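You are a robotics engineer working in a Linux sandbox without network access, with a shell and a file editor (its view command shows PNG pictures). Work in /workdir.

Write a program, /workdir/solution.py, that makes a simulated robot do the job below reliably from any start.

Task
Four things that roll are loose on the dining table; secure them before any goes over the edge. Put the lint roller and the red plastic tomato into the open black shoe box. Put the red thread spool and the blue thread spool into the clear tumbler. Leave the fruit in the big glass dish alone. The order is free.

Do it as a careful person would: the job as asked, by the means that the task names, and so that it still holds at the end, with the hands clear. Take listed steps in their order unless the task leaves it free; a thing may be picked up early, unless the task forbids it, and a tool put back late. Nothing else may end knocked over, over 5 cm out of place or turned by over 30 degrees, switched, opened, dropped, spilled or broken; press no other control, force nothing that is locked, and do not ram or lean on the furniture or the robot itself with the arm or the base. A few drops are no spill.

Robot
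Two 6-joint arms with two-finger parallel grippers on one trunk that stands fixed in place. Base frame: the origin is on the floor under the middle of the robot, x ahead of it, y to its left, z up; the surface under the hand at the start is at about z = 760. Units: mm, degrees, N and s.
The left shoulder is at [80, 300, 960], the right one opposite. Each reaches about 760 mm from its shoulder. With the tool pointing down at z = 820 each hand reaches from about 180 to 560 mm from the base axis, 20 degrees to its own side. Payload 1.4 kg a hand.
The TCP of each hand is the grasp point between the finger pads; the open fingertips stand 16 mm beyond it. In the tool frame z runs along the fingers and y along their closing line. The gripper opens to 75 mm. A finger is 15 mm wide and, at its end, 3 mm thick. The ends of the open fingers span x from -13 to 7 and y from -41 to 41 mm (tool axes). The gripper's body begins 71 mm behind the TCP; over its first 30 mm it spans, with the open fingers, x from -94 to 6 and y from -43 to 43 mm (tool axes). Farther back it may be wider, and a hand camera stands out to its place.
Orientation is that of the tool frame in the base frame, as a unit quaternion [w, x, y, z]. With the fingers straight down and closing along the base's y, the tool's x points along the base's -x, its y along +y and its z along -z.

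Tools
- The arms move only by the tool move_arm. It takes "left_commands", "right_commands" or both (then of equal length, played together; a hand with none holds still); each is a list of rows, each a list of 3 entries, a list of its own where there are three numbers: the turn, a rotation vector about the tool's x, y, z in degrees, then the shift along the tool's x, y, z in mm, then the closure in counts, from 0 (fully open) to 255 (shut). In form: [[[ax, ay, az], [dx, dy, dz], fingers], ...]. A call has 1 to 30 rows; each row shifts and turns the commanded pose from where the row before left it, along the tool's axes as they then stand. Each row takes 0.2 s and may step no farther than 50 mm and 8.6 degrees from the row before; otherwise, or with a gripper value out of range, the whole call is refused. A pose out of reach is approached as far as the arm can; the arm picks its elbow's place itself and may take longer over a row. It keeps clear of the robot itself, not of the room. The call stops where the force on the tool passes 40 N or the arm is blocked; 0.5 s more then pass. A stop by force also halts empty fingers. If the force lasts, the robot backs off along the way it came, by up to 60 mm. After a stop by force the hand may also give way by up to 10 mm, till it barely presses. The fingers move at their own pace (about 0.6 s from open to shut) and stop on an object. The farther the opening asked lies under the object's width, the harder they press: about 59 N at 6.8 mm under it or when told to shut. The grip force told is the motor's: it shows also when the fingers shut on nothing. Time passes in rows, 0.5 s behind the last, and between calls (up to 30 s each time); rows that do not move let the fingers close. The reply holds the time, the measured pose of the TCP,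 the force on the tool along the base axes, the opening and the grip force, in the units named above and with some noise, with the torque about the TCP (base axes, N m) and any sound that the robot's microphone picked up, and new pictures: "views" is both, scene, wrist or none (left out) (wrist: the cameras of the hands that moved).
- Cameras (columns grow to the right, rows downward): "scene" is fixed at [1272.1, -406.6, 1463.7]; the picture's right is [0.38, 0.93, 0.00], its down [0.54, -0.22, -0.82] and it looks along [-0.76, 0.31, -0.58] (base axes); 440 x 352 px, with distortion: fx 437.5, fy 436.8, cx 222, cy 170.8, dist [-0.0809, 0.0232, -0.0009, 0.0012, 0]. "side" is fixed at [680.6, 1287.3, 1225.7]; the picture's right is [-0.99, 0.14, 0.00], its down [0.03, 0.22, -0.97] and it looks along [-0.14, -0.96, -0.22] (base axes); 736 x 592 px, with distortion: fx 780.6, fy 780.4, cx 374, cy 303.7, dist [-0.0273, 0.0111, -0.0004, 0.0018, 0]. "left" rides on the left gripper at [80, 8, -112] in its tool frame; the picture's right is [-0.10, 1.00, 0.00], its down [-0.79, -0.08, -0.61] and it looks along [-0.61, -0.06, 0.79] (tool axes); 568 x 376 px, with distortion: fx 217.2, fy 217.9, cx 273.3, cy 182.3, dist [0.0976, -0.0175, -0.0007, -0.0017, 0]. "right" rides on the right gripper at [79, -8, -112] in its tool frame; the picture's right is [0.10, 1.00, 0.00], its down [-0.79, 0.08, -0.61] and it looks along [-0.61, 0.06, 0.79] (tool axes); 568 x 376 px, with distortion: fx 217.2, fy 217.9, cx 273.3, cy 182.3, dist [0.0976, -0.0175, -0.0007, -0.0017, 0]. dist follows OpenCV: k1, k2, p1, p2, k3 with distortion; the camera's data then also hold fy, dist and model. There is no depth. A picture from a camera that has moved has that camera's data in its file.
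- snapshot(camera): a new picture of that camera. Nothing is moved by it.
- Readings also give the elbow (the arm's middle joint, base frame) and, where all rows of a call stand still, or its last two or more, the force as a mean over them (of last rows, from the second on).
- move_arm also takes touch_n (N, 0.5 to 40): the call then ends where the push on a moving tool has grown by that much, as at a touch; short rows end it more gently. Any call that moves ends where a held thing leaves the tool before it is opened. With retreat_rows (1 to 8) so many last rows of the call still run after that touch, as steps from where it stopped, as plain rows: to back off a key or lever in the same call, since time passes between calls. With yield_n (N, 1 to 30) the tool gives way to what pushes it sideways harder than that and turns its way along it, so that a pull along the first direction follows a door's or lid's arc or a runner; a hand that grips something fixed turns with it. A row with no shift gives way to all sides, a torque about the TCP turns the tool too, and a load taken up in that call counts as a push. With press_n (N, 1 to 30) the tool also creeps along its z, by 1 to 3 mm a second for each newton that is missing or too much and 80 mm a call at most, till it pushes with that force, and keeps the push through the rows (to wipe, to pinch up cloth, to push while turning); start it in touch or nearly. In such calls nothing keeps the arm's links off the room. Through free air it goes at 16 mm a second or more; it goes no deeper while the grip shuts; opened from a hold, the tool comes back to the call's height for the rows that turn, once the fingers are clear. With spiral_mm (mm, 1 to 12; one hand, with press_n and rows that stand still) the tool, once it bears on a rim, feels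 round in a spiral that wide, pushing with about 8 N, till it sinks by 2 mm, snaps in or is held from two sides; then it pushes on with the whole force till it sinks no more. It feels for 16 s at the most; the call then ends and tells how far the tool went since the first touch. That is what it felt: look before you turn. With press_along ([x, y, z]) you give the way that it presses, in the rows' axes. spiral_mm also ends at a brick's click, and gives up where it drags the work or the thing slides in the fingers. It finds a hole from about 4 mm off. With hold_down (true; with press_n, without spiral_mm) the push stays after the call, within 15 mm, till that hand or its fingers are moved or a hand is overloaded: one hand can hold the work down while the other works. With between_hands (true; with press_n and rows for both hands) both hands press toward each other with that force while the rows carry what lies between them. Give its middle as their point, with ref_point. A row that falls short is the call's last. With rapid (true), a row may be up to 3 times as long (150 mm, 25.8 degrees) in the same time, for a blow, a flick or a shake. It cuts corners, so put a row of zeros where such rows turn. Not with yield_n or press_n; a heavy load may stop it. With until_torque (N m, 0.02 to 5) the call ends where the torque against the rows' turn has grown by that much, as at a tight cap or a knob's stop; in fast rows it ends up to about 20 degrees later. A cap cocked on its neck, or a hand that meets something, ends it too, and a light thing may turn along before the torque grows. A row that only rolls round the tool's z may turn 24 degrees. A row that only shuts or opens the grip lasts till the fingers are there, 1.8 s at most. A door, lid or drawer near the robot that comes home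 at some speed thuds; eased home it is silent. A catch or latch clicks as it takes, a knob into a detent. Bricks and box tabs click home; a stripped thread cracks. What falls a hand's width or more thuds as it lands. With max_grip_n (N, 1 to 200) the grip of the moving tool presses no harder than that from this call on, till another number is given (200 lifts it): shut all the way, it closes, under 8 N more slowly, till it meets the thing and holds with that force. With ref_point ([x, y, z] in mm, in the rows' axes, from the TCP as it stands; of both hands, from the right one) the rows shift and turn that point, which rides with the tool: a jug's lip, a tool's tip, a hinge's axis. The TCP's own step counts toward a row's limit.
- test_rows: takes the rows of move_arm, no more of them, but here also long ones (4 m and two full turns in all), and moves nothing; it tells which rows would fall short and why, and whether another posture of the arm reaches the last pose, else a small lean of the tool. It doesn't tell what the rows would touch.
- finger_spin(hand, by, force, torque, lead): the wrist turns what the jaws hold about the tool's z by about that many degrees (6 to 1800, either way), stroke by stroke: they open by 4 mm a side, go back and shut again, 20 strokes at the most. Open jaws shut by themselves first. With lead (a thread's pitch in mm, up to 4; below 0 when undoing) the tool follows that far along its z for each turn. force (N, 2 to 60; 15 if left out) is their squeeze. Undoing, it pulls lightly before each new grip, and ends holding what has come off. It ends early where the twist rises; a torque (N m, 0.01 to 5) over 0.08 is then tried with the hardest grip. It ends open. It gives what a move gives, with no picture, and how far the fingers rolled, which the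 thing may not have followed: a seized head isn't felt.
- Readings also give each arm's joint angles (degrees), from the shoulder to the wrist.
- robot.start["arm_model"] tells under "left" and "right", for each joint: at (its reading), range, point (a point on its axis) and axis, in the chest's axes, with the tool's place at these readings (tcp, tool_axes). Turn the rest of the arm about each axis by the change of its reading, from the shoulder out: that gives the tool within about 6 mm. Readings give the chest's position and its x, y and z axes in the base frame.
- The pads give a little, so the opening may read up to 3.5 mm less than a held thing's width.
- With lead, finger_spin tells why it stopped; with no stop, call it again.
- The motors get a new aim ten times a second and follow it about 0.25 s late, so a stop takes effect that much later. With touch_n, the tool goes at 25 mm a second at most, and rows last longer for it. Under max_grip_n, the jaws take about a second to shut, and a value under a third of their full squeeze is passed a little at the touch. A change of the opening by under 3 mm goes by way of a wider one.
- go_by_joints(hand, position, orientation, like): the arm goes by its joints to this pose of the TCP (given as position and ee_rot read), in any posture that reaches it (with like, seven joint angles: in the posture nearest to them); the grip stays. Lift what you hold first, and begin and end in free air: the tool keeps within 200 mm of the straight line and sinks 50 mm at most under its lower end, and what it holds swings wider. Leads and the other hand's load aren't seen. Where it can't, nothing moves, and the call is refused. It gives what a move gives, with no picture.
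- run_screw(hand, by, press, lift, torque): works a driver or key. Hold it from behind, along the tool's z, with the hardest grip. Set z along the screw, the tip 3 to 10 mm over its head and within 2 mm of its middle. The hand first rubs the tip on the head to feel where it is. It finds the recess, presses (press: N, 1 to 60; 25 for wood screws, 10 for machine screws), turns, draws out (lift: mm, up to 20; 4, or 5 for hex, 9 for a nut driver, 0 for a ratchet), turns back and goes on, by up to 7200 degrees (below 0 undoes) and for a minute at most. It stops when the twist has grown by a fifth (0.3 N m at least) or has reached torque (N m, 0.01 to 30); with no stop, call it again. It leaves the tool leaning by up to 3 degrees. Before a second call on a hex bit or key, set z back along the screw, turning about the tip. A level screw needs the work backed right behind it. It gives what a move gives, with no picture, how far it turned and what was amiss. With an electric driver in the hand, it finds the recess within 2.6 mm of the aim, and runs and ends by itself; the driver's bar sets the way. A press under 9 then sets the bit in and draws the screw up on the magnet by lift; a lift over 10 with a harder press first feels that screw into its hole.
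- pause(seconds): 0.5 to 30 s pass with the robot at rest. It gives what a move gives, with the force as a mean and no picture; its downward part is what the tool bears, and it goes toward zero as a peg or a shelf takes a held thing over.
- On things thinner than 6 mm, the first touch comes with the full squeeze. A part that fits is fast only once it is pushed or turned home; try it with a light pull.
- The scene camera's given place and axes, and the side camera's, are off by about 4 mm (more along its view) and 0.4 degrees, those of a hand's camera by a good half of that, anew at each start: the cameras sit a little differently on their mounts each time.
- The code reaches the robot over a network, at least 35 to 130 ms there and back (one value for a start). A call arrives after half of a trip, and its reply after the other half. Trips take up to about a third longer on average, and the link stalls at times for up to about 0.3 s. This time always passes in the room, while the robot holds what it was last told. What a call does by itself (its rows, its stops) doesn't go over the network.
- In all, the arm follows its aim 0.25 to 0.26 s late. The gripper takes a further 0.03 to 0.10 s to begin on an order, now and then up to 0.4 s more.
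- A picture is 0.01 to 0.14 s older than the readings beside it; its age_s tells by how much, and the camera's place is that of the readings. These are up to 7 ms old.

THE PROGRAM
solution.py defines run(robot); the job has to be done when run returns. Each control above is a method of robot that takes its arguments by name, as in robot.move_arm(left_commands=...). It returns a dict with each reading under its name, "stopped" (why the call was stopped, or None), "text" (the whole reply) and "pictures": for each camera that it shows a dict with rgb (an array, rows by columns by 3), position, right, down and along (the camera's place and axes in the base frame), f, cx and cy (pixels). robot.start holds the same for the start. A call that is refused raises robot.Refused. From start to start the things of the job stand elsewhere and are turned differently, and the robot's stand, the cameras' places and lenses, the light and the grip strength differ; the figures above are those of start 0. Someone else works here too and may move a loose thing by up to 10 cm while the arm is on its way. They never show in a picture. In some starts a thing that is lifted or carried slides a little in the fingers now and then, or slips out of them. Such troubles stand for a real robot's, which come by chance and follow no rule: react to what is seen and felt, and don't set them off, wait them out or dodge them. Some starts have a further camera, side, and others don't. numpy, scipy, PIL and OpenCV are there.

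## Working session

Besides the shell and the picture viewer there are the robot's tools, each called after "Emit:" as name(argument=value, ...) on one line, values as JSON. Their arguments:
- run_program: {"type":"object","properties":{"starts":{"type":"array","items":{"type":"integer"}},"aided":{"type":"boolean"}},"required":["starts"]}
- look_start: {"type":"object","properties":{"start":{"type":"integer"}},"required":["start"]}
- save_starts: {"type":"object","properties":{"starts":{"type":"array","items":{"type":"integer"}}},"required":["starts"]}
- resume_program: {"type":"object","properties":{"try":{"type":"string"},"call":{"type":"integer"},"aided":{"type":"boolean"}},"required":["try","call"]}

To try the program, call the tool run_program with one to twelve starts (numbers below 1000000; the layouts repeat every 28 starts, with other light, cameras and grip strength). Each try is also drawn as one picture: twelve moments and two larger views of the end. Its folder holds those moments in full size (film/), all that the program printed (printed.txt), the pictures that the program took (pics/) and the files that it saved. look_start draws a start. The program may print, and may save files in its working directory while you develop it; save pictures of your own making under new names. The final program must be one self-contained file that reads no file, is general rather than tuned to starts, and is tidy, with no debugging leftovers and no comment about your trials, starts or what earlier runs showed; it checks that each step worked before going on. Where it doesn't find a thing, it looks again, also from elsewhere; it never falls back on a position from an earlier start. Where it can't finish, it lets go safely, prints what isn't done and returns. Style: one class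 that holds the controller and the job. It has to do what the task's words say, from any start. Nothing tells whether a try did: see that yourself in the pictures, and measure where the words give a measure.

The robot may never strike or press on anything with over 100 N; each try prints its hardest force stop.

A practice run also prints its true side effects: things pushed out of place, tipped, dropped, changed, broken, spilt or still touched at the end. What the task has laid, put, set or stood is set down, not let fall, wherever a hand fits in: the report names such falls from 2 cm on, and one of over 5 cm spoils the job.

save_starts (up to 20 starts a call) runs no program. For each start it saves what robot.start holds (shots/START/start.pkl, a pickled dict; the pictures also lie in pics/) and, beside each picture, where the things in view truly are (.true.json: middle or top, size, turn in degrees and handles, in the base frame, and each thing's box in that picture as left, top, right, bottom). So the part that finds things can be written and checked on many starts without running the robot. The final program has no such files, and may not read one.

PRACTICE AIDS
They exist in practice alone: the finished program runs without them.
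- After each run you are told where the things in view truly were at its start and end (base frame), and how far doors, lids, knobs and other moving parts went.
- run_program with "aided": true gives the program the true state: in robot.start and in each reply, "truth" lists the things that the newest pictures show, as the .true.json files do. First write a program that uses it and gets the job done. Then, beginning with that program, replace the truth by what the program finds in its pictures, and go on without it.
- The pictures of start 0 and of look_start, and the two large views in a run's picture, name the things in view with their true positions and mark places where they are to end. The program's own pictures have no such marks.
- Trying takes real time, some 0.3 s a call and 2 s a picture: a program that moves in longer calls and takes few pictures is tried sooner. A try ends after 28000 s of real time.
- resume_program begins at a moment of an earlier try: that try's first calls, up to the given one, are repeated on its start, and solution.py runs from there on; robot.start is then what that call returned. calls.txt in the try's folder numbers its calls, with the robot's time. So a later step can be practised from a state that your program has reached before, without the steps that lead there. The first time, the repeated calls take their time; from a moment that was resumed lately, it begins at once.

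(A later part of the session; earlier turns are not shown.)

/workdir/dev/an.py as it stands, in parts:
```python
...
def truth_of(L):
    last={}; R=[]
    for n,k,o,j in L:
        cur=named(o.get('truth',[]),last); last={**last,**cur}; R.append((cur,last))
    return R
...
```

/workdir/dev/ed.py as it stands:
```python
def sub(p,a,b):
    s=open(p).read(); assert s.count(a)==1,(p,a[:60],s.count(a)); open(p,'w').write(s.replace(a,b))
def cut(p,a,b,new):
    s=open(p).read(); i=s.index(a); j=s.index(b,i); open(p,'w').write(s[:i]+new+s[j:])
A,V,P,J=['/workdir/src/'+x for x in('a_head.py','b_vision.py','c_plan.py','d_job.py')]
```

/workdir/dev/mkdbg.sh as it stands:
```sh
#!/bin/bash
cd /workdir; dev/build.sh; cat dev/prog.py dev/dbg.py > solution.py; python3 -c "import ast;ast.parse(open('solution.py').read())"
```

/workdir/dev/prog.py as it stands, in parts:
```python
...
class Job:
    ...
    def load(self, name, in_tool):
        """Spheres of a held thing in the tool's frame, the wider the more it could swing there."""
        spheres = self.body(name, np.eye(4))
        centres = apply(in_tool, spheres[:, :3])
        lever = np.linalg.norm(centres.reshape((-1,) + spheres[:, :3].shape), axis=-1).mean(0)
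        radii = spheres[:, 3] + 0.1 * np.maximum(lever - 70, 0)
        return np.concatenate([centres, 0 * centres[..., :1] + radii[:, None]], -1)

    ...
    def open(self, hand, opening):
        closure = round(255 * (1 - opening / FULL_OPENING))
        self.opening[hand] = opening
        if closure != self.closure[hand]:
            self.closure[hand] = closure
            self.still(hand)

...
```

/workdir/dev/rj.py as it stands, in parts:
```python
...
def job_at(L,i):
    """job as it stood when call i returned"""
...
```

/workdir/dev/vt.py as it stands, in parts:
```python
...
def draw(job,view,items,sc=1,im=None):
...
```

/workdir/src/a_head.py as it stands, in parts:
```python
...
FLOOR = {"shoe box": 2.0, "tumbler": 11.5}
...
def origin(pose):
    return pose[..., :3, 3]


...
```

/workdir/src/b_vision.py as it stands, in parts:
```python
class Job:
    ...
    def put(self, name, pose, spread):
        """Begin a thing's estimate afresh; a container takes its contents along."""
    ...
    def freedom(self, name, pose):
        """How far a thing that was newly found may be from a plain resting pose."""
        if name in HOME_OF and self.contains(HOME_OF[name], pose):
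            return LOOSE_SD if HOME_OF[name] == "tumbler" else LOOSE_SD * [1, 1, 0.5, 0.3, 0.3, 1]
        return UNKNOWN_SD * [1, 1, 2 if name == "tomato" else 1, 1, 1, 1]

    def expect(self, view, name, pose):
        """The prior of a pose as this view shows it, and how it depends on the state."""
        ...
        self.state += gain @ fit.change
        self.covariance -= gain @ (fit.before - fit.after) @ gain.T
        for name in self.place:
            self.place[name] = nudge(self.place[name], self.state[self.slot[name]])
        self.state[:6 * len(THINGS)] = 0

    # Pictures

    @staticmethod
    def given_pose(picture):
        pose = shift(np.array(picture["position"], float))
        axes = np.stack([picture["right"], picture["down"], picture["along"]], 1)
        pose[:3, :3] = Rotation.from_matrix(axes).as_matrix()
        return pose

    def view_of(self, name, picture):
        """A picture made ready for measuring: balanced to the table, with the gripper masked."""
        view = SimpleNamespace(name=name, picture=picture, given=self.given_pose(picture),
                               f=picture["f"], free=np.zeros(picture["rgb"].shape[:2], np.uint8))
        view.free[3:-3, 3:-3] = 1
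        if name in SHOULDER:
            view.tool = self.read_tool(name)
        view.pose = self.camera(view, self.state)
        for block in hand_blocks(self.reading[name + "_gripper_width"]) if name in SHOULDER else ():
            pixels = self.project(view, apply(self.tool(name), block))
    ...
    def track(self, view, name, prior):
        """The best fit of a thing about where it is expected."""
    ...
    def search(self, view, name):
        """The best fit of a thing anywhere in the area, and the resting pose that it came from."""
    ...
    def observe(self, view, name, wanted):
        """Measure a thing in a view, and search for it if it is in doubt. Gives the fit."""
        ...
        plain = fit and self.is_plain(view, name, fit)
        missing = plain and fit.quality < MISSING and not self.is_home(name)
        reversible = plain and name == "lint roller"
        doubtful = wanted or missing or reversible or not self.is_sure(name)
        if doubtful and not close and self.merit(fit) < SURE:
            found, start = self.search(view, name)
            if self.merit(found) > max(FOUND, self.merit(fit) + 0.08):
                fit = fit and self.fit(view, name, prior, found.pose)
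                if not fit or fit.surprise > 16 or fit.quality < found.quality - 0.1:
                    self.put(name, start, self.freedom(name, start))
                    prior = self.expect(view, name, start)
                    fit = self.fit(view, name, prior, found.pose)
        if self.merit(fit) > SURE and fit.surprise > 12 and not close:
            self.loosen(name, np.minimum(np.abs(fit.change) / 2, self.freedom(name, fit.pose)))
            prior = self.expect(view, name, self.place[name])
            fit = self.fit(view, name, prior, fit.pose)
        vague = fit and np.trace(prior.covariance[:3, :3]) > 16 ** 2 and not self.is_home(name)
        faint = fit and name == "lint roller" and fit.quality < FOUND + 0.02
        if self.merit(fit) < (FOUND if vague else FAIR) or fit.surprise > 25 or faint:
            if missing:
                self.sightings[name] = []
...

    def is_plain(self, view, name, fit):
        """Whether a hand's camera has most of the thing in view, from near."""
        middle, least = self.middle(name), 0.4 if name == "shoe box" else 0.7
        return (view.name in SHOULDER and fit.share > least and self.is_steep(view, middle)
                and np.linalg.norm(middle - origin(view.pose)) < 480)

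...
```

```bash
cd /workdir/dev; cat > sc.py <<'E'
from rj import *
import time
def one(d):
    L=pickle.load(open(d+'/log.pkl','rb')); R=truth_of(L); out=[]; j0=job_at(L,1); n=0; t=time.process_time()
    for c in('scene','left','right'): j0.view_of(c,L[0][2]['pictures'][c])
    for i,(nm,k,o,j) in enumerate(L):
        if nm!='snapshot' or not j: continue
        job=job_at(L,i); job.white=j0.white; v=job.view_of('scene',o['pictures']['scene']); n+=1
        for m in FLOOR:
            if m not in job.place or m not in R[i][1]: continue
            c=np.array(R[i][1][m]['centre'],float); e0=np.linalg.norm((origin(job.place[m])-c)[:2])
            f=job.observe(v,m,True); e=np.linalg.norm((origin(job.place[m])-c)[:2])
            if max(e,e0)>18: out.append(f'{i} {m[:4]} {e0:.0f}>{e:.0f}')
    return d[-12:],n,out
if __name__=='__main__':
    from multiprocessing import Pool
    r=Pool(2).map(one,[d for a in sys.argv[1:] for d in sorted(glob.glob(f'/workdir/runs/{a}*'))],1)
    for x in r:
        if x[2]: print(x)
    print(sum(x[1] for x in r))
E
export OMP_NUM_THREADS=1; time python3 sc.py 010 011 012 013; time python3 rp.py 010 011 012 013
```

```text
('/010_start14', 11, ['93 tumb 291>3'])
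('/010_start18', 8, ['1 tumb 959>9'])
('/010_start19', 9, ['1 tumb 895>12'])
('/011_start24', 10, ['44 tumb 18>18'])
('/011_start40', 10, ['8 shoe 2>24'])
('/012_start54', 16, ['81 shoe 91>0', '89 shoe 119>1'])
('/013_start54', 9, ['76 shoe 99>2', '98 shoe 99>2'])
434
010_start14 bad 7 first {'blue': 18} last {}
010_start15 bad 7 first {'lint': 100} last {}
011_start24 bad 6 first {} last {'tumb': 17, 'red ': 14, 'blue': 16}
012_start65 bad 1 first {'red ': 17} last {}
41 mean final 4.01 max 11.7
real	1m3.025s
user	1m57.926s
sys	0m1.939s

real	4m37.376s
user	8m38.897s
sys	0m24.615s
```

```bash
cd /workdir/dev; export OMP_NUM_THREADS=1; awk -F'[][]' '$2<=9' ../runs/011_start40/events.txt | grep observe | cut -c1-130; cat > tmp.py <<'E'
from rj import *
L=pickle.load(open('/workdir/runs/011_start40/log.pkl','rb')); R=truth_of(L); j0=job_at(L,1)
for c in('scene','left','right'): j0.view_of(c,L[0][2]['pictures'][c])
i=8; job=job_at(L,i); job.white=j0.white; v=job.view_of('scene',L[i][2]['pictures']['scene'])
m='shoe box'; print(R[i][1][m],origin(job.place[m])); pr=job.expect(v,m,job.place[m]); f=job.track(v,m,pr); print(f.quality,f.share,f.surprise,f.change,np.sqrt(np.diag(pr.covariance)))
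g,s=job.search(v,m); print(g.quality,g.share,g.surprise,origin(g.pose))
f2=job.observe(v,m,True); print(origin(job.place[m]),f2.change)
cv2.imwrite('m1.png',draw(job,v,[(m,f.pose,(0,255,0),''),(m,g.pose,(0,0,255),'')],2))
E
python3 tmp.py;  awk -F'[][]' '$2<=14' ../runs/011_start24/events.txt | grep "observe" | cut -c1-130; grep "pick" ../runs/011_start24/events.txt
```

```text
[0] observe scene shoe box w0 q0.65 sh1.00 su1 ch[  1.8 -14.5  -1.7] at[636.3   8.  759.9] 0.7s
[0] observe scene lint roller w0 q0.84 sh1.00 su0 ch[ 9.6 14.8  3.8] at[415.3   2.9 785.1] 2.1s
[0] observe scene tomato w0 q0.86 sh1.00 su1 ch[ -7.3 -22.8 -18.5] at[497.8 387.3 791.6] 0.1s
[0] observe scene blue spool w0 q0.66 sh1.00 su0 ch[ 5.9  4.5 -4.2] at[ 395.8 -143.4  773.9] 0.3s
[0] observe_fingers left [ 0.6  1.6  0.8 -0.   0.   0.1] 0.0s
[0] observe left shoe box w0 q0.78 sh0.24 su3 ch[13.  20.6 -6.1] at[639.   10.4 760.2] 0.3s
[0] observe left lint roller w0 q0.82 sh0.41 su0 ch[2.4 0.6 1.9] at[420.    4.3 785.4] 0.5s
[0] observe left tomato w0 q0.89 sh0.47 su1 ch[ 0.9 -5.2 -4.8] at[499.8 385.1 790.2] 0.1s
[0] observe_fingers right [-0.7 -0.3  3.7  0.3 -0.1 -0.1] 0.0s
[0] observe right shoe box w0 q0.73 sh0.31 su1 ch[10.4 -6.6  1.2] at[640.8  13.2 760.2] 0.5s
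[0] observe right tumbler w0 q0.97 sh0.55 su3 ch[-6.6 -1.1  7.6] at[ 499.8 -278.   760.7] 0.2s
[0] observe right lint roller w0 q0.82 sh0.53 su3 ch[-2.  -3.1 -3.9] at[416.5   4.5 784.7] 0.7s
[0] observe right red spool w0 q0.89 sh0.97 su1 ch[ 1.9 -4.4 -2. ] at[ 447.5 -189.4  781.3] 0.2s
[0] observe right blue spool w0 q0.86 sh1.00 su0 ch[-1.5 -6.1 -2.6] at[ 394.  -155.6  781.2] 0.2s
[1] observe scene shoe box w1 q0.78 sh1.00 su0 ch[-0.7 -3.4 -1.6] at[635.7  12.7 760. ] 0.1s
[1] observe scene tumbler w0 q0.50 sh1.00 su0 ch[3.2 1.  0.8] at[ 498.1 -277.7  760.8] 0.3s
[1] observe scene lint roller w0 q0.82 sh1.00 su0 ch[-0.2  2.7  2.3] at[415.1   5.  785. ] 0.0s
[1] observe scene tomato w0 q0.86 sh1.00 su1 ch[ -8.9  -7.1 -17.1] at[496.9 386.6 789.8] 0.0s
[1] observe scene red spool w0 q0.86 sh0.39 su1 ch[-3.2 -2.7  2.2] at[ 447.2 -189.8  781.8] 0.2s
[1] observe scene blue spool w0 q0.68 sh1.00 su2 ch[-11.4 -11.5  -7.8] at[ 393.3 -155.8  781.5] 0.2s
[3] observe_fingers left [ 0.9  1.4  0.8 -0.  -0.   0.2] 0.0s
[3] observe left shoe box w1 q0.68 sh0.48 su2 ch[2.3 0.3 2.2] at[636.8  14.6 759.8] 0.7s
[3] observe left lint roller w0 q0.92 sh0.23 su0 ch[0.3 0.4 2.3] at[416.4   6.6 784.9] 0.4s
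[3] observe left tomato w0 q0.76 sh0.69 su0 ch[-1.1  0.1  0.4] at[497.9 387.8 789.4] 0.1s
[4] observe scene shoe box w0 q0.64 sh1.00 su1 ch[ 0.1 -3.7 -1.8] at[637.2  14.5 759.8] 0.1s
[4] observe scene tumbler w1 none 0.4s
[4] observe scene lint roller w0 q0.82 sh1.00 su0 ch[-0.1  1.4  0.9] at[416.4   6.5 784.9] 0.1s
[4] observe scene tomato w0 q0.87 sh1.00 su1 ch[ -7.2  -6.4 -14.9] at[497.7 388.2 788.9] 0.0s
[4] observe scene red spool w0 q0.89 sh0.39 su0 ch[-1.8 -3.1  0.3] at[ 447.6 -188.9  782. ] 0.1s
[4] observe scene blue spool w0 q0.67 sh0.73 su2 ch[-10.5  -8.3  -6.3] at[ 393.5 -154.7  781.6] 0.1s
[7] observe_fingers left [ 1.   1.5  0.9  0.  -0.   0.3] 0.0s
[7] observe left shoe box w0 q0.93 sh0.21 su3 ch[-0.5  0.5  0.5] at[638.3  16.1 759.6] 0.1s
[7] observe left tumbler w1 q0.95 sh1.00 su1 ch[3.7 0.1 2.5] at[ 500.5 -275.8  760.7] 0.0s
[7] observe left lint roller w0 q0.91 sh0.80 su0 ch[-1.  -0.1  2.1] at[417.2   7.7 784.9] 0.0s
[7] observe left red spool w0 q0.52 sh1.00 su0 ch[-0.1 -0.8 -0.9] at[ 448.  -188.2  782.1] 0.0s
[7] observe left blue spool w0 q0.53 sh1.00 su1 ch[0.5 0.1 1.2] at[ 394.4 -154.   781.6] 0.0s
[8] observe scene shoe box w0 q0.57 sh1.00 su2 ch[ 0.5 -4.4 -2.4] at[638.2  15.3 759.4] 0.1s
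[8] observe scene tumbler w0 q0.59 sh1.00 su0 ch[2.5 0.6 0.3] at[ 501.3 -275.8  760.6] 0.0s
[8] observe scene lint roller w0 q0.83 sh1.00 su0 ch[-0.3  0.5  0.7] at[417.3   7.6 784.9] 0.1s
[8] observe scene tomato w1 q0.87 sh1.00 su1 ch[ -7.2  -6.1 -14.4] at[499.1 389.1 788.6] 0.0s
[8] observe scene red spool w0 q0.87 sh0.39 su0 ch[-1.4 -2.9 -0. ] at[ 448.4 -188.4  782.2] 0.0s
[8] observe scene blue spool w0 q0.64 sh1.00 su1 ch[-7.3 -7.9 -6.1] at[ 394.5 -154.   781.6] 0.0s
{'name': 'shoe box', 'centre': [636.0, 16.0, 818.0], 'size': [311.0, 191.0, 116.0], 'yaw': 67.0, 'tilt': 0, 'foot_top_z': [760.0, 876.0]} [637.9  15.2 759.4]
0.564996642131786 1.0 1.542767280169255 [ 0.5 -4.3 -2.4 -0.1 -0.2  0.2] [1.5 2.1 2.  0.2 0.2 0.2]
0.6998724659928586 1.0 0.7080973746910055 [638.3  10.7 756.9]
[0] observe scene shoe box w0 q0.82 sh1.00 su1 ch[ 0.9 -6.1 -6.1] at[665.   54.7 759.8] 0.8s
[0] observe scene tumbler w0 q0.81 sh1.00 su0 ch[7.7 6.7 2. ] at[ 654.5 -242.7  760.1] 0.4s
[0] observe scene tomato w0 q0.79 sh1.00 su0 ch[-12.4   0.3  -0.5] at[572.6 356.3 792. ] 0.1s
[0] observe scene red spool w0 q0.88 sh1.00 su0 ch[-10.   -9.   -5.3] at[ 471.7 -160.8  781.5] 0.2s
[0] observe scene blue spool w0 q0.65 sh1.00 su0 ch[-7.3 -2.1  0.1] at[ 565.1 -278.1  781.5] 0.2s
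[0] observe_fingers left [ 0.2  0.7 -0.8  0.1  0.  -0.1] 0.0s
[0] observe left shoe box w0 q0.92 sh0.50 su1 ch[-0.8  3.3 -9.6] at[670.5  54.4 759.9] 0.1s
[0] observe left lint roller w0 q0.86 sh0.80 su0 ch[-2.8 10.6  1.2] at[435.8  81.6 785.2] 0.6s
[0] observe left tomato w0 q0.76 sh0.62 su2 ch[  6.2  -0.2 -10.5] at[575.1 355.6 790.4] 0.1s
[0] observe_fingers right [ 0.5  0.6  1.4  0.1  0.  -0.1] 0.0s
[0] observe right shoe box w0 q0.97 sh0.16 su3 ch[ 1.9  7.2 19.5] at[670.7  53.9 760.2] 0.1s
[0] observe right lint roller w0 q0.63 sh0.57 su7 ch[ 51.9 -14.3  -9.6] at[438.6  78.6 785.2] 0.7s
[0] observe right red spool w0 q0.94 sh0.88 su2 ch[-2.8  3.  -3.9] at[ 439.6 -139.9  781.2] 0.2s
[0] observe right blue spool w0 q0.92 sh1.00 su3 ch[11.8  2.  -7.8] at[ 537.1 -252.8  781. ] 0.3s
[1] observe scene shoe box w0 q0.83 sh1.00 su0 ch[-1.8 -0.5 -1.8] at[672.2  50.7 760.4] 0.1s
[1] observe scene tumbler w1 q0.79 sh1.00 su0 ch[1.  1.3 1.8] at[ 660.8 -247.6  760.2] 0.0s
[1] observe scene lint roller w0 q0.84 sh0.44 su2 ch[ 9.8 -0.7  5.5] at[438.7  76.8 785.3] 0.1s
[1] observe scene tomato w0 q0.81 sh1.00 su0 ch[-1.2  1.1 -1.7] at[574.9 351.9 790. ] 0.0s
[1] observe scene red spool w0 q0.90 sh1.00 su0 ch[-7.5 -4.  -3.2] at[ 475.9 -165.5  781.5] 0.3s
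[1] observe scene blue spool w0 q0.67 sh1.00 su0 ch[-3.3 -2.5  0.6] at[ 568.3 -283.   781.5] 0.3s
[3] observe_fingers right [ 0.8  1.6  1.6  0.2  0.  -0.1] 0.0s
[3] observe right tumbler w1 q0.96 sh1.00 su20 ch[-22.7  21.2  -2.9] at[ 649.  -243.8  760.2] 0.0s
[3] observe right red spool w0 q0.78 sh1.00 su8 ch[ -9.7 -18.   -2.5] at[ 460.4 -176.   780.3] 0.1s
[3] observe right blue spool w0 q0.86 sh1.00 su1 ch[ 2.5 -2.   4.3] at[ 562.3 -284.4  781.8] 0.0s
[4] observe scene shoe box w0 q0.81 sh1.00 su1 ch[-3.4 -0.2 -1.9] at[666.2  50.3 760.6] 0.1s
[4] observe scene tumbler w0 q0.91 sh1.00 su3 ch[ 5.5 -2.8  4.1] at[ 649.6 -242.9  760.9] 0.0s
[4] observe scene lint roller w0 q0.80 sh0.46 su1 ch[6.1 3.1 7. ] at[435.9  75.2 785.3] 0.1s
[4] observe scene tomato w1 q0.80 sh1.00 su0 ch[-1.  1. -1.] at[570.9 351.2 790.3] 0.0s
[4] observe scene red spool w0 q0.88 sh1.00 su3 ch[-0.6  3.6 -6.5] at[ 461.6 -174.2  779.8] 0.1s
[4] observe scene blue spool w0 q0.67 sh1.00 su0 ch[-1.1  2.1  1.7] at[ 562.4 -284.5  781.9] 0.1s
[6] observe_fingers left [-0.7  0.6 -0.8  0.1 -0.1 -0.1] 0.0s
[6] observe left shoe box w0 q0.71 sh0.44 su1 ch[4.1 0.  4. ] at[666.   49.4 760.6] 0.1s
[6] observe left tomato w1 q0.95 sh1.00 su2 ch[  1.9   0.2 -11.1] at[570.7 350.6 789.9] 0.0s
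[10] observe_fingers right [ 0.8  1.9  1.6  0.3  0.1 -0.1] 0.0s
[10] observe right red spool w1 q0.61 sh1.00 su0 ch[ 1.8  8.8 -0.2] at[533.5 535.4 774. ] 0.3s
[10] observe right blue spool w0 q0.95 sh1.00 su2 ch[ 7.4 -1.6 -4.7] at[ 556.  -262.2  781.2] 0.2s
[11] observe scene shoe box w0 q0.81 sh1.00 su1 ch[-3.  -0.6 -2.2] at[665.   49.2 760.6] 0.1s
[11] observe scene tumbler w0 q0.85 sh1.00 su2 ch[ 4.3 -2.2  3.8] at[ 649.1 -244.5  761.3] 0.0s
[11] observe scene lint roller w0 q0.84 sh0.44 su0 ch[4.3 1.7 5.4] at[434.9  74.1 785.5] 0.1s
[11] observe scene tomato w0 q0.80 sh1.00 su0 ch[0.1 0.6 1. ] at[570.  350.6 789.9] 0.0s
[11] observe scene red spool w1 q0.88 sh1.00 su0 ch[ 1.3 -4.6 -2.4] at[ 467.6 -166.8  781.5] 0.3s
[11] observe scene blue spool w0 q0.60 sh1.00 su0 ch[-3.3  2.1 -4.3] at[ 572.3 -274.2  773.9] 0.3s
[13] observe_fingers right [ 0.7  1.8  1.7  0.4  0.1 -0.2] 0.0s
[13] observe right tumbler w0 q0.91 sh0.65 su23 ch[ 0.1 19.4 -1.7] at[ 648.2 -240.2  761.2] 0.0s
[13] observe right lint roller w0 q0.87 sh1.00 su0 ch[ 2.7 -6.4  0.1] at[398.7  71.4 785. ] 1.6s
[13] observe right red spool w1 q0.76 sh1.00 su1 ch[-6.1 -1.2  0.3] at[ 461.1 -164.9  781.1] 0.0s
[13] observe right blue spool w0 q0.93 sh1.00 su1 ch[-6.   2.1 -0.8] at[ 560.8 -278.   781.4] 0.2s
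[14] observe scene shoe box w0 q0.83 sh1.00 su1 ch[-2.9 -0.3 -2.3] at[663.   51.2 760.2] 0.1s
[14] observe scene tumbler w0 q0.86 sh1.00 su2 ch[ 2.2 -4.3  1.7] at[ 647.2 -241.6  761.4] 0.0s
[14] observe scene lint roller w0 q0.80 sh0.46 su23 ch[29.5  5.3 -1.8] at[409.2  71.  783.6] 2.1s
[14] observe scene tomato w0 q0.81 sh1.00 su0 ch[-2.3  0.5 -1. ] at[567.4 351.  791. ] 0.0s
[14] observe scene red spool w0 q0.89 sh1.00 su0 ch[-3.3 -3.2 -3.5] at[ 464.4 -166.5  781.4] 0.1s
[14] observe scene blue spool w1 q0.66 sh1.00 su1 ch[-3.3 -0.2  2.8] at[ 561.4 -281.2  781.9] 0.3s
[10] pick HITCH the red spool has moved
[30] pick red spool err [-0.6  0.3  0.8  4.  -0.7  0.1] 2.1s
[59] pick blue spool err [-1.   0.3  0.2  4.3 -0.7  2.2] 1.8s
[86] pick lint roller err [-1.5 -0.2  0.9 -0.7  0.  -0.7] 2.2s
[110] pick tomato err [-1.2 -0.4  1.  -0.8 -0.8  0. ] 2.2sTraceback (most recent call last):
  File "/workdir/dev/tmp.py", line 7, in <module>
    f2=job.observe(v,m,True); print(origin(job.place[m]),f2.change)
                                                         ^^^^^^^^^
AttributeError: 'NoneType' object has no attribute 'change'
```

View /workdir/dev/m1.png

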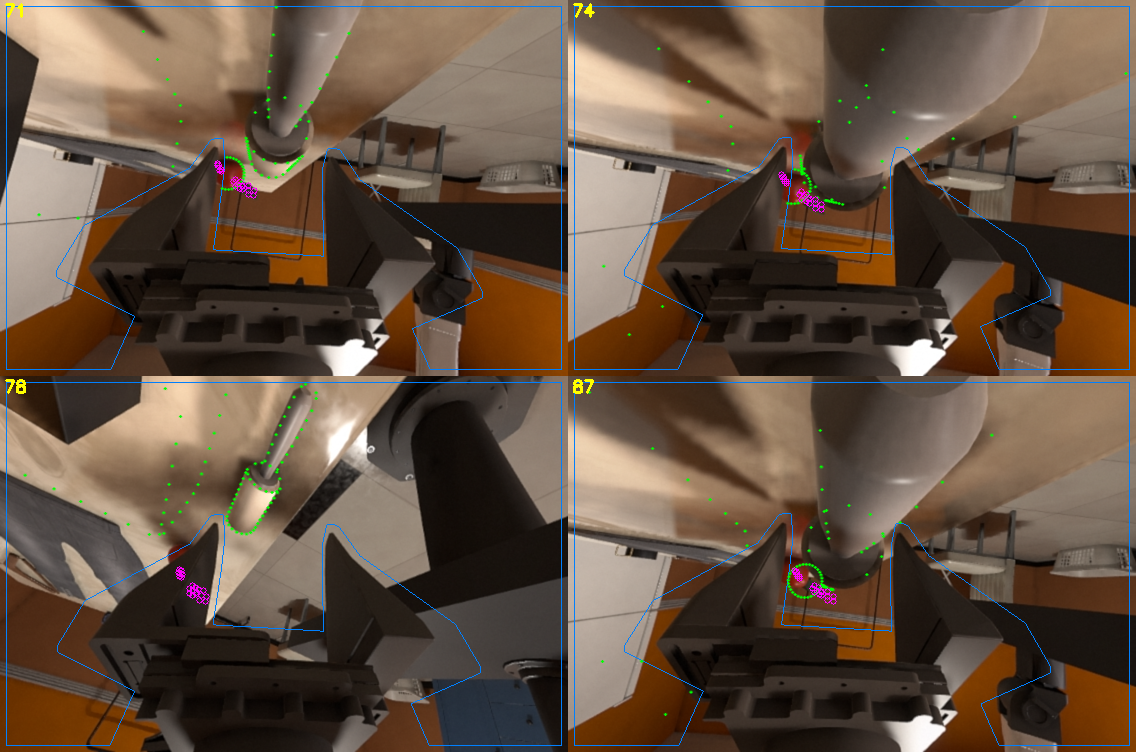

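```bash
cd /workdir/dev; python3 - <<'E'
from ed import *
sub(V,'''                if not fit or fit.surprise > 16 or fit.quality < found.quality - 0.1:
                    self.put(name, start, self.freedom(name, start))
                    prior = self.expect(view, name, start)
                    fit = self.fit(view, name, prior, found.pose)
''','''                if not self.agrees(name, fit, found):
                    self.put(name, start, self.freedom(name, start))
                    prior, fit = self.expect(view, name, start), found
''')
sub(V,'''    def is_plain(self, view, name, fit):''','''    @staticmethod
    def agrees(name, fit, found):
        """Whether a fit that keeps to the former estimate explains what a search has found."""
        if not fit or fit.surprise > 16:
            return False
        same_spot = name in FLOOR and np.linalg.norm(origin(fit.pose - found.pose)) < 8
        return same_spot or fit.quality > found.quality - 0.1

    def is_plain(self, view, name, fit):''')
E
./mkdbg.sh; export OMP_NUM_THREADS=1; python3 sc.py 011 013
```

```text
('/011_start24', 10, ['44 tumb 18>18'])
('/013_start54', 9, ['76 shoe 99>2', '98 shoe 99>2'])
217
```

Emit:
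run_program(starts=[54,112,113,114,116,117,118,119,120,121,124,125], aided=true)

```text
start 54: the program ran to its end; ended at 244 s after 129 calls; force stops 0; side effects: plastic tomato was let fall 2 cm into its place; picture: runs/014_start54/film.png
truly, at the start (base frame, mm): thread spool middle [452.0, -203.0, 781.0], turned 58.0 degrees; tumbler middle [645.0, -255.0, 806.0], turned 91.0 degrees; thread spool middle [434.0, -354.0, 781.0], turned 168.0 degrees; plastic tomato middle [511.0, 346.0, 796.0], turned -97.0 degrees; shoe box middle [682.0, -34.0, 818.0], turned -9.0 degrees; lint roller middle [447.0, 12.0, 785.0], turned 90.0 degrees; roll of the lint roller middle [447.0, 63.0, 785.0], turned to 0.0 degrees (shut 0.0, open 360.0); remote control middle [510.0, -690.0, 769.0], turned -10.0 degrees
truly, at the end (base frame, mm): thread spool middle [637.0, -247.0, 786.0], turned -44.0 degrees; tumbler middle [645.0, -255.0, 806.0], turned 92.0 degrees; thread spool middle [653.0, -262.0, 806.0], turned -162.0 degrees; plastic tomato middle [636.0, 33.0, 786.0], turned -125.0 degrees; shoe box middle [683.0, -25.0, 818.0], turned -11.0 degrees; lint roller middle [656.0, -60.0, 789.0], turned 179.0 degrees
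truly, parts that move: roll of the lint roller turns from 0 (shut) to 360 (open) degrees: 0 at the start, -3.6 to 0.1 on the way, -3.1 at the end
Done: all four things were seen in their containers.

start 112: the program ran to its end; ended at 226 s after 121 calls; force stops 0; side effects: none; picture: runs/014_start112/film.png
truly, at the start (base frame, mm): thread spool middle [460.0, -139.0, 781.0], turned 123.0 degrees; tumbler middle [704.0, -250.0, 806.0], turned -129.0 degrees; thread spool middle [441.0, -404.0, 781.0], turned -144.0 degrees; plastic tomato middle [526.0, 351.0, 796.0], turned 134.0 degrees; shoe box middle [702.0, 62.0, 818.0], turned 146.0 degrees; lint roller middle [467.0, 73.0, 785.0], turned -100.0 degrees; roll of the lint roller middle [458.0, 23.0, 785.0], turned to 0.0 degrees (shut 0.0, open 360.0)
truly, at the end (base frame, mm): thread spool middle [708.0, -252.0, 786.0], turned 94.0 degrees; tumbler middle [704.0, -250.0, 806.0], turned -129.0 degrees; thread spool middle [710.0, -235.0, 793.0], turned -155.0 degrees; plastic tomato middle [654.0, 67.0, 800.0], turned -173.0 degrees; shoe box middle [706.0, 67.0, 818.0], turned 144.0 degrees; lint roller middle [757.0, 41.0, 789.0], turned 104.0 degrees
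truly, parts that move: roll of the lint roller turns from 0 (shut) to 360 (open) degrees: 0 at the start, 0 to 6.8 on the way, 6.8 at the end
Done: all four things were seen in their containers.

start 113: the program ran to its end; ended at 274 s after 139 calls; force stops 0; side effects: none; picture: runs/014_start113/film.png
truly, at the start (base frame, mm): thread spool middle [451.0, -57.0, 781.0], turned 84.0 degrees; tumbler middle [519.0, -331.0, 806.0], turned 164.0 degrees; thread spool middle [439.0, -124.0, 781.0], turned 63.0 degrees; plastic tomato middle [444.0, 404.0, 796.0], turned -11.0 degrees; shoe box middle [678.0, 74.0, 818.0], turned -155.0 degrees; lint roller middle [383.0, 101.0, 785.0], turned -75.0 degrees; roll of the lint roller middle [396.0, 52.0, 785.0], turned to 0.0 degrees (shut 0.0, open 360.0); remote control middle [460.0, -690.0, 769.0], turned -10.0 degrees
truly, at the end (base frame, mm): thread spool middle [510.0, -338.0, 786.0], turned -140.0 degrees; tumbler middle [519.0, -331.0, 806.0], turned 164.0 degrees; thread spool middle [528.0, -325.0, 806.0], turned 13.0 degrees; plastic tomato middle [602.0, 84.0, 800.0], turned -88.0 degrees; shoe box middle [678.0, 74.0, 818.0], turned -155.0 degrees; lint roller middle [710.0, 62.0, 789.0], turned -138.0 degrees
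truly, parts that move: roll of the lint roller turns from 0 (shut) to 360 (open) degrees: 0 at the start, -4.4 to 0 on the way, -4.3 at the end
Hitch: the blue spool has moved
Done: all four things were seen in their containers.

start 114: the program ran to its end; ended at 354 s after 175 calls; force stops 0; side effects: lint roller was let fall 4 cm into its place; picture: runs/014_start114/film.png
truly, at the start (base frame, mm): thread spool middle [454.0, -326.0, 781.0], turned -78.0 degrees; tumbler middle [528.0, -217.0, 806.0], turned -10.0 degrees; thread spool middle [582.0, -359.0, 781.0], turned 177.0 degrees; plastic tomato middle [480.0, 361.0, 796.0], turned -102.0 degrees; shoe box middle [710.0, -17.0, 818.0], turned 88.0 degrees; lint roller middle [454.0, 56.0, 785.0], turned 141.0 degrees; roll of the lint roller middle [414.0, 88.0, 785.0], turned to 0.0 degrees (shut 0.0, open 360.0)
truly, at the end (base frame, mm): thread spool middle [539.0, -214.0, 786.0], turned -167.0 degrees; tumbler middle [528.0, -217.0, 806.0], turned -10.0 degrees; thread spool middle [515.0, -214.0, 795.0], turned -176.0 degrees; plastic tomato middle [676.0, 10.0, 800.0], turned -52.0 degrees; shoe box middle [700.0, -16.0, 818.0], turned 88.0 degrees; lint roller middle [575.0, 24.0, 785.0], turned 85.0 degrees
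truly, parts that move: roll of the lint roller turns from 0 (shut) to 360 (open) degrees: 0 at the start, 0 to 4 on the way, 3.7 at the end
Hitch: the red spool is not where it was
Hitch: stopped: stopped in row 16 (right hand): the held thing left the tool; the commanded pose is now the measured one
Hitch: no good way to move the lint roller
Hitch: no good way to move the lint roller
Hitch: no good way to move the lint roller
Hitch: no good way to move the lint roller
Hitch: no good way to move the lint roller
Hitch: no good way to move the lint roller
Hitch: no good way to move the lint roller
Hitch: no good way to move the lint roller
Hitch: no good way to move the lint roller
Hitch: no good way to move the lint roller
Not done: the lint roller is not known to be in the shoe box.

start 116: the program ran to its end; ended at 226 s after 117 calls; force stops 0; side effects: none; picture: runs/014_start116/film.png
truly, at the start (base frame, mm): thread spool middle [556.0, -133.0, 781.0], turned -136.0 degrees; tumbler middle [656.0, -266.0, 806.0], turned -174.0 degrees; thread spool middle [444.0, -216.0, 781.0], turned -70.0 degrees; plastic tomato middle [492.0, 448.0, 796.0], turned -18.0 degrees; shoe box middle [686.0, 131.0, 818.0], turned 12.0 degrees; lint roller middle [438.0, 60.0, 785.0], turned 83.0 degrees; roll of the lint roller middle [445.0, 111.0, 785.0], turned to 0.0 degrees (shut 0.0, open 360.0); remote control middle [510.0, -640.0, 769.0], turned -10.0 degrees
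truly, at the end (base frame, mm): thread spool middle [665.0, -259.0, 786.0], turned -143.0 degrees; tumbler middle [656.0, -266.0, 806.0], turned -174.0 degrees; thread spool middle [649.0, -280.0, 793.0], turned -49.0 degrees; plastic tomato middle [734.0, 99.0, 786.0], turned -74.0 degrees; shoe box middle [686.0, 131.0, 818.0], turned 12.0 degrees; lint roller middle [652.0, 115.0, 789.0], turned -141.0 degrees; remote control middle [510.0, -640.0, 769.0], turned -10.0 degrees
truly, parts that move: roll of the lint roller turns from 0 (shut) to 360 (open) degrees: 0 at the start, 0 to 0.4 on the way, 0.1 at the end
Done: all four things were seen in their containers.

start 117: the program ran to its end; ended at 253 s after 130 calls; force stops 0; side effects: none; picture: runs/014_start117/film.png
truly, at the start (base frame, mm): thread spool middle [550.0, -75.0, 781.0], turned 157.0 degrees; tumbler middle [746.0, -221.0, 806.0], turned -43.0 degrees; thread spool middle [539.0, -317.0, 781.0], turned 137.0 degrees; plastic tomato middle [578.0, 310.0, 796.0], turned 162.0 degrees; shoe box middle [722.0, 94.0, 818.0], turned -9.0 degrees; lint roller middle [484.0, 91.0, 785.0], turned 109.0 degrees; roll of the lint roller middle [467.0, 139.0, 785.0], turned to 0.0 degrees (shut 0.0, open 360.0); remote control middle [560.0, -690.0, 769.0], turned -10.0 degrees
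truly, at the end (base frame, mm): thread spool middle [748.0, -210.0, 786.0], turned 72.0 degrees; tumbler middle [746.0, -221.0, 806.0], turned -43.0 degrees; thread spool middle [742.0, -225.0, 795.0], turned 6.0 degrees; plastic tomato middle [714.0, 136.0, 800.0], turned 60.0 degrees; shoe box middle [722.0, 94.0, 818.0], turned -9.0 degrees; lint roller middle [695.0, 76.0, 789.0], turned -163.0 degrees
truly, parts that move: roll of the lint roller turns from 0 (shut) to 360 (open) degrees: 0 at the start, -0.1 to 0.6 on the way, -0.1 at the end
Done: all four things were seen in their containers.

start 118: the program ran to its end; ended at 254 s after 138 calls; force stops 0; side effects: none; picture: runs/014_start118/film.png
truly, at the start (base frame, mm): thread spool middle [453.0, -62.0, 781.0], turned 130.0 degrees; tumbler middle [695.0, -197.0, 806.0], turned 74.0 degrees; thread spool middle [599.0, -280.0, 781.0], turned 178.0 degrees; plastic tomato middle [532.0, 357.0, 796.0], turned 170.0 degrees; shoe box middle [704.0, 46.0, 818.0], turned 179.0 degrees; lint roller middle [479.0, 99.0, 785.0], turned -99.0 degrees; roll of the lint roller middle [471.0, 49.0, 785.0], turned to 0.0 degrees (shut 0.0, open 360.0); remote control middle [510.0, -690.0, 769.0], turned -10.0 degrees
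truly, at the end (base frame, mm): thread spool middle [700.0, -206.0, 786.0], turned 108.0 degrees; tumbler middle [695.0, -197.0, 806.0], turned 74.0 degrees; thread spool middle [688.0, -189.0, 796.0], turned 79.0 degrees; plastic tomato middle [676.0, 91.0, 800.0], turned 56.0 degrees; shoe box middle [699.0, 52.0, 818.0], turned 178.0 degrees; lint roller middle [655.0, 45.0, 789.0], turned -151.0 degrees
truly, parts that move: roll of the lint roller turns from 0 (shut) to 360 (open) degrees: 0 at the start, 0 to 1.2 on the way, 1.2 at the end
Hitch: the red spool is not where it was
Done: all four things were seen in their containers.

start 119: the program ran to its end; ended at 244 s after 131 calls; force stops 0; side effects: none; picture: runs/014_start119/film.png
truly, at the start (base frame, mm): thread spool middle [446.0, -179.0, 781.0], turned -146.0 degrees; tumbler middle [448.0, -286.0, 806.0], turned 19.0 degrees; thread spool middle [565.0, -378.0, 781.0], turned 63.0 degrees; plastic tomato middle [500.0, 316.0, 796.0], turned -81.0 degrees; shoe box middle [708.0, -31.0, 818.0], turned 158.0 degrees; lint roller middle [466.0, -31.0, 785.0], turned -88.0 degrees; roll of the lint roller middle [467.0, -82.0, 785.0], turned to 0.0 degrees (shut 0.0, open 360.0)
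truly, at the end (base frame, mm): thread spool middle [444.0, -386.0, 786.0], turned 4.0 degrees; tumbler middle [456.0, -385.0, 806.0], turned 16.0 degrees; thread spool middle [466.0, -383.0, 806.0], turned 22.0 degrees; plastic tomato middle [597.0, -30.0, 786.0], turned -73.0 degrees; shoe box middle [706.0, -31.0, 818.0], turned 157.0 degrees; lint roller middle [744.0, 16.0, 789.0], turned 154.0 degrees
truly, parts that move: roll of the lint roller turns from 0 (shut) to 360 (open) degrees: 0 at the start, 0 to 3.4 on the way, 3.4 at the end
Done: all four things were seen in their containers.

start 120: the program ran to its end; ended at 231 s after 121 calls; force stops 0; side effects: none; picture: runs/014_start120/film.png
truly, at the start (base frame, mm): thread spool middle [488.0, -119.0, 781.0], turned -67.0 degrees; tumbler middle [571.0, -147.0, 806.0], turned 101.0 degrees; thread spool middle [443.0, -220.0, 781.0], turned -165.0 degrees; plastic tomato middle [453.0, 232.0, 796.0], turned 113.0 degrees; shoe box middle [710.0, 55.0, 818.0], turned 178.0 degrees; lint roller middle [438.0, 30.0, 785.0], turned 126.0 degrees; roll of the lint roller middle [408.0, 71.0, 785.0], turned to 0.0 degrees (shut 0.0, open 360.0)
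truly, at the end (base frame, mm): thread spool middle [589.0, -148.0, 793.0], turned 140.0 degrees; tumbler middle [571.0, -147.0, 806.0], turned 101.0 degrees; thread spool middle [564.0, -147.0, 786.0], turned -175.0 degrees; plastic tomato middle [704.0, 93.0, 800.0], turned 52.0 degrees; shoe box middle [710.0, 58.0, 818.0], turned 177.0 degrees; lint roller middle [682.0, 53.0, 789.0], turned -162.0 degrees
truly, parts that move: roll of the lint roller turns from 0 (shut) to 360 (open) degrees: 0 at the start, -1.3 to 0.2 on the way, -1.3 at the end
Done: all four things were seen in their containers.

start 121: the program ran to its end; ended at 248 s after 126 calls; force stops 0; side effects: none; picture: runs/014_start121/film.png
truly, at the start (base frame, mm): thread spool middle [383.0, -175.0, 781.0], turned -94.0 degrees; tumbler middle [563.0, -195.0, 806.0], turned -101.0 degrees; thread spool middle [422.0, -355.0, 781.0], turned 37.0 degrees; plastic tomato middle [414.0, 414.0, 796.0], turned 2.0 degrees; shoe box middle [591.0, 19.0, 818.0], turned 174.0 degrees; lint roller middle [385.0, 81.0, 785.0], turned 88.0 degrees; roll of the lint roller middle [387.0, 132.0, 785.0], turned to 0.0 degrees (shut 0.0, open 360.0); remote control middle [460.0, -690.0, 769.0], turned -10.0 degrees
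truly, at the end (base frame, mm): thread spool middle [549.0, -206.0, 793.0], turned -139.0 degrees; tumbler middle [563.0, -195.0, 806.0], turned -101.0 degrees; thread spool middle [574.0, -189.0, 829.0], turned -26.0 degrees; plastic tomato middle [532.0, 7.0, 800.0], turned -147.0 degrees; shoe box middle [585.0, 18.0, 818.0], turned 173.0 degrees; lint roller middle [599.0, 25.0, 789.0], turned 144.0 degrees; remote control middle [460.0, -690.0, 769.0], turned -10.0 degrees
truly, parts that move: roll of the lint roller turns from 0 (shut) to 360 (open) degrees: 0 at the start, -0.2 to 0.4 on the way, 0.4 at the end
Done: all four things were seen in their containers.

start 124: the program ran to its end; ended at 237 s after 123 calls; force stops 0; side effects: none; picture: runs/014_start124/film.png
truly, at the start (base frame, mm): thread spool middle [448.0, -189.0, 781.0], turned -33.0 degrees; tumbler middle [502.0, -277.0, 806.0], turned -109.0 degrees; thread spool middle [395.0, -155.0, 781.0], turned 52.0 degrees; plastic tomato middle [495.0, 411.0, 796.0], turned -154.0 degrees; shoe box middle [636.0, 16.0, 818.0], turned 67.0 degrees; lint roller middle [416.0, 7.0, 785.0], turned -110.0 degrees; roll of the lint roller middle [399.0, -41.0, 785.0], turned to 0.0 degrees (shut 0.0, open 360.0); remote control middle [460.0, -690.0, 769.0], turned -10.0 degrees
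truly, at the end (base frame, mm): thread spool middle [457.0, -292.0, 793.0], turned 131.0 degrees; tumbler middle [441.0, -283.0, 806.0], turned -109.0 degrees; thread spool middle [429.0, -294.0, 793.0], turned 171.0 degrees; plastic tomato middle [607.0, -52.0, 800.0], turned 118.0 degrees; shoe box middle [636.0, 16.0, 818.0], turned 67.0 degrees; lint roller middle [676.0, -15.0, 789.0], turned 63.0 degrees
truly, parts that move: roll of the lint roller turns from 0 (shut) to 360 (open) degrees: 0 at the start, -0.1 to 2.7 on the way, 2.2 at the end
Done: all four things were seen in their containers.

start 125: the program ran to its end; ended at 229 s after 118 calls; force stops 0; side effects: none; picture: runs/014_start125/film.png
truly, at the start (base frame, mm): thread spool middle [455.0, -173.0, 781.0], turned -77.0 degrees; tumbler middle [585.0, -189.0, 806.0], turned -78.0 degrees; thread spool middle [512.0, -286.0, 781.0], turned -139.0 degrees; plastic tomato middle [485.0, 374.0, 796.0], turned -77.0 degrees; shoe box middle [696.0, 67.0, 818.0], turned -175.0 degrees; lint roller middle [449.0, 120.0, 785.0], turned -107.0 degrees; roll of the lint roller middle [434.0, 71.0, 785.0], turned to 0.0 degrees (shut 0.0, open 360.0); remote control middle [510.0, -690.0, 769.0], turned -10.0 degrees
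truly, at the end (base frame, mm): thread spool middle [576.0, -197.0, 786.0], turned -141.0 degrees; tumbler middle [585.0, -189.0, 806.0], turned -78.0 degrees; thread spool middle [593.0, -181.0, 808.0], turned 160.0 degrees; plastic tomato middle [662.0, 133.0, 803.0], turned -119.0 degrees; shoe box middle [695.0, 71.0, 818.0], turned -176.0 degrees; lint roller middle [671.0, 58.0, 789.0], turned -155.0 degrees
truly, parts that move: roll of the lint roller turns from 0 (shut) to 360 (open) degrees: 0 at the start, -0.4 to 0.9 on the way, 0.4 at the end
Done: all four things were seen in their containers.
```

```bash
cd /workdir/dev; export OMP_NUM_THREADS=1; python3 an.py 014_start114 | cut -c1-150 | tail -32; grep -n "plan .* lint\|observe_held\|revise_release" ../runs/014_start114/events.txt | cut -c1-170 | sed -n 14,40p
```

```text
== 014_start114
[15]  red spool moved [14..15] [-52. -85.   0.] to [ 402. -411.  781.] yaw -74.0
[15]  !! red spool est [ 448.1 -325.2  781.5] true [ 402. -411.  781.]
[16] pick HITCH the red spool is not where it was
[35] pick red spool err [-0.7  0.4 -0.2  1.6  1.3 -2. ] 3.8s
[42] release red  r at [ 518.6 -224.9  849.5] tilt 46
[43]  red spool moved [42..43] [ 14.   8. -63.] to [ 539. -214.  786.] yaw -167.0
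[61] pick blue spool err [-0.7  0.3  0.   1.6  1.1 -2.2] 3.2s
[69] release blue r at [ 516.  -219.   835.1] tilt 79
[70]  blue spool moved [69..70] [ -3.   3. -43.] to [ 515. -214.  795.] yaw -176.0
[85] pick lint roller err [-0.8  0.5  0.1  1.8  1.1 -2.3] 3.5s
[86] STOP stopped in row 16 (right hand): the held thing left the tool; the commanded pose is now the measured
[86] aim HITCH stopped: stopped in row 16 (right hand): the held thing left the tool; the commanded pose is no
[86] follow HITCH stopped: stopped in row 16 (right hand): the held thing left the tool; the commanded pose is
[86] deliver HITCH stopped: stopped in row 16 (right hand): the held thing left the tool; the commanded pose i
[99]  tomato moved [98..99] [-4. -1.  0.] to [476. 360. 796.] yaw -105.0
[107] pick tomato err [-0.5 -0.9  0.5  0.7  2.5  0.6] 3.8s
[115]  shoe box moved [114..115] [-6.  0.  0.] to [702. -16. 818.] yaw 88.0
[115]  lint roller moved [114..115] [-8.  1.  0.] to [573.  24. 785.] yaw 84.0
[120] release toma l at [695.8  32.9 810.6] tilt 78
[121]  tomato moved [120..121] [  1.  -6. -12.] to [664.  14. 797.] yaw -52.0
[123]  tomato moved [122..123] [12. -4.  3.] to [676.  10. 800.] yaw -52.0
243:[73] plan right lint roller 13.6 [186.  -3.  -2.   1. -11.  15.   5.] [-44.  22.  47.  43.  19.  -4.  58.  27.  20.  14.] 3.3s
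244:[73] plan right lint roller 13.2 [-261.  -13.   -7.   -1.   -5.  -15.    7.] [-94. -10.  51. -11. -45.  26. -46.  32.  12.  43.] 3.1s
245:[73] plan left lint roller 31.7 [-29.  40.  -7.   1.  39.  19.  14.] [-75.  50.  29.  35. -13.  23.  85.  16.  12.   1.] 3.3s
246:[73] plan right lint roller 13.5 [164.  -1.  -3.  -3.  13.  45.  14.] [-91.  -8.  49. -23. -35.  21. -59.  12.  17.  -1.] 3.1s
251:[73] plan left lint roller 75.2 [-32.   2.  -2.  -3.  17.  16.  -0.] [  8.  45. -45. -24.  -5.   0.  58.  17.   5.  -2.] 3.2s
252:[73] plan right lint roller 36.9 [175.  -8. -11.   2. -17.  32.  14.] [-44.  25.  36. -28.  32.   0.  55.  13.   6.  10.] 3.1s
253:[73] plan right lint roller 29.2 [146.   0.  -9.  -2.  19.  37.  25.] [-32.  32.  34. -41.  12.   0.  51.  53.  28.   6.] 2.9s
254:[73] plan right lint roller 28.3 [-59.   4.   8.   3.  29.   3.  -4.] [ 83.  28. -39. -42. -17.  10.  64.  19.   3.   3.] 3.0s
255:[73] plan left lint roller 10.3 [-92.  -2.   1.  -3.   6.  44.   5.] [ 35.  16. -40. -52.  -3.  -1.  39.  -9.  16.  -4.] 3.1s
256:[73] plan right lint roller 23.7 [-153.   -9.   -8.    1.  -22.   -6.   11.] [ 94.  24. -35. -49. -28.  -0.  31.   9.  12.  12.] 2.9s
278:[85] observe_held [26.   0.5 10.1] [-95.4  -1.1 -30.1] 0.0s
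281:[85] revise_release True [-93.  -8.  49. -12. -39.  25. -57.  30.   5.  28.] gap 7 1.2s
304:[92] plan left lint roller inf 0.2s
305:[92] plan right lint roller inf 0.2s
308:[92] plan left lint roller inf 0.3s
309:[92] plan right lint roller inf 0.3s
338:[107] observe_held [-2.3 -3.1  6.3] [-42.1 -27.  -86.6] 0.4s
341:[107] revise_release True [ -0.  45. -24.  50.   9.  10.  45.  18.   8.   3.] gap 7 1.1s
344:[109] observe_held [-2.7 -3.8  4.3] [-50.2 -40.7 -76.3] 0.3s
350:[110] revise_release False [ -2.  47. -21.  52.   9.  15.  45.  15.   8.   2.] gap 8 0.4s
356:[114] observe_held [-2.7 -3.8  4.3] [-50.2 -40.7 -76.3] 0.0s
357:[114] revise_release False [ -2.  47. -21.  52.   9.  15.  45.  15.   7.   2.] gap 8 0.4s
382:[127] plan left lint roller inf 0.3s
383:[127] plan right lint roller inf 0.3s
416:[135] plan left lint roller inf 0.3s
417:[135] plan right lint roller inf 0.3s
450:[143] plan left lint roller inf 0.3s
```

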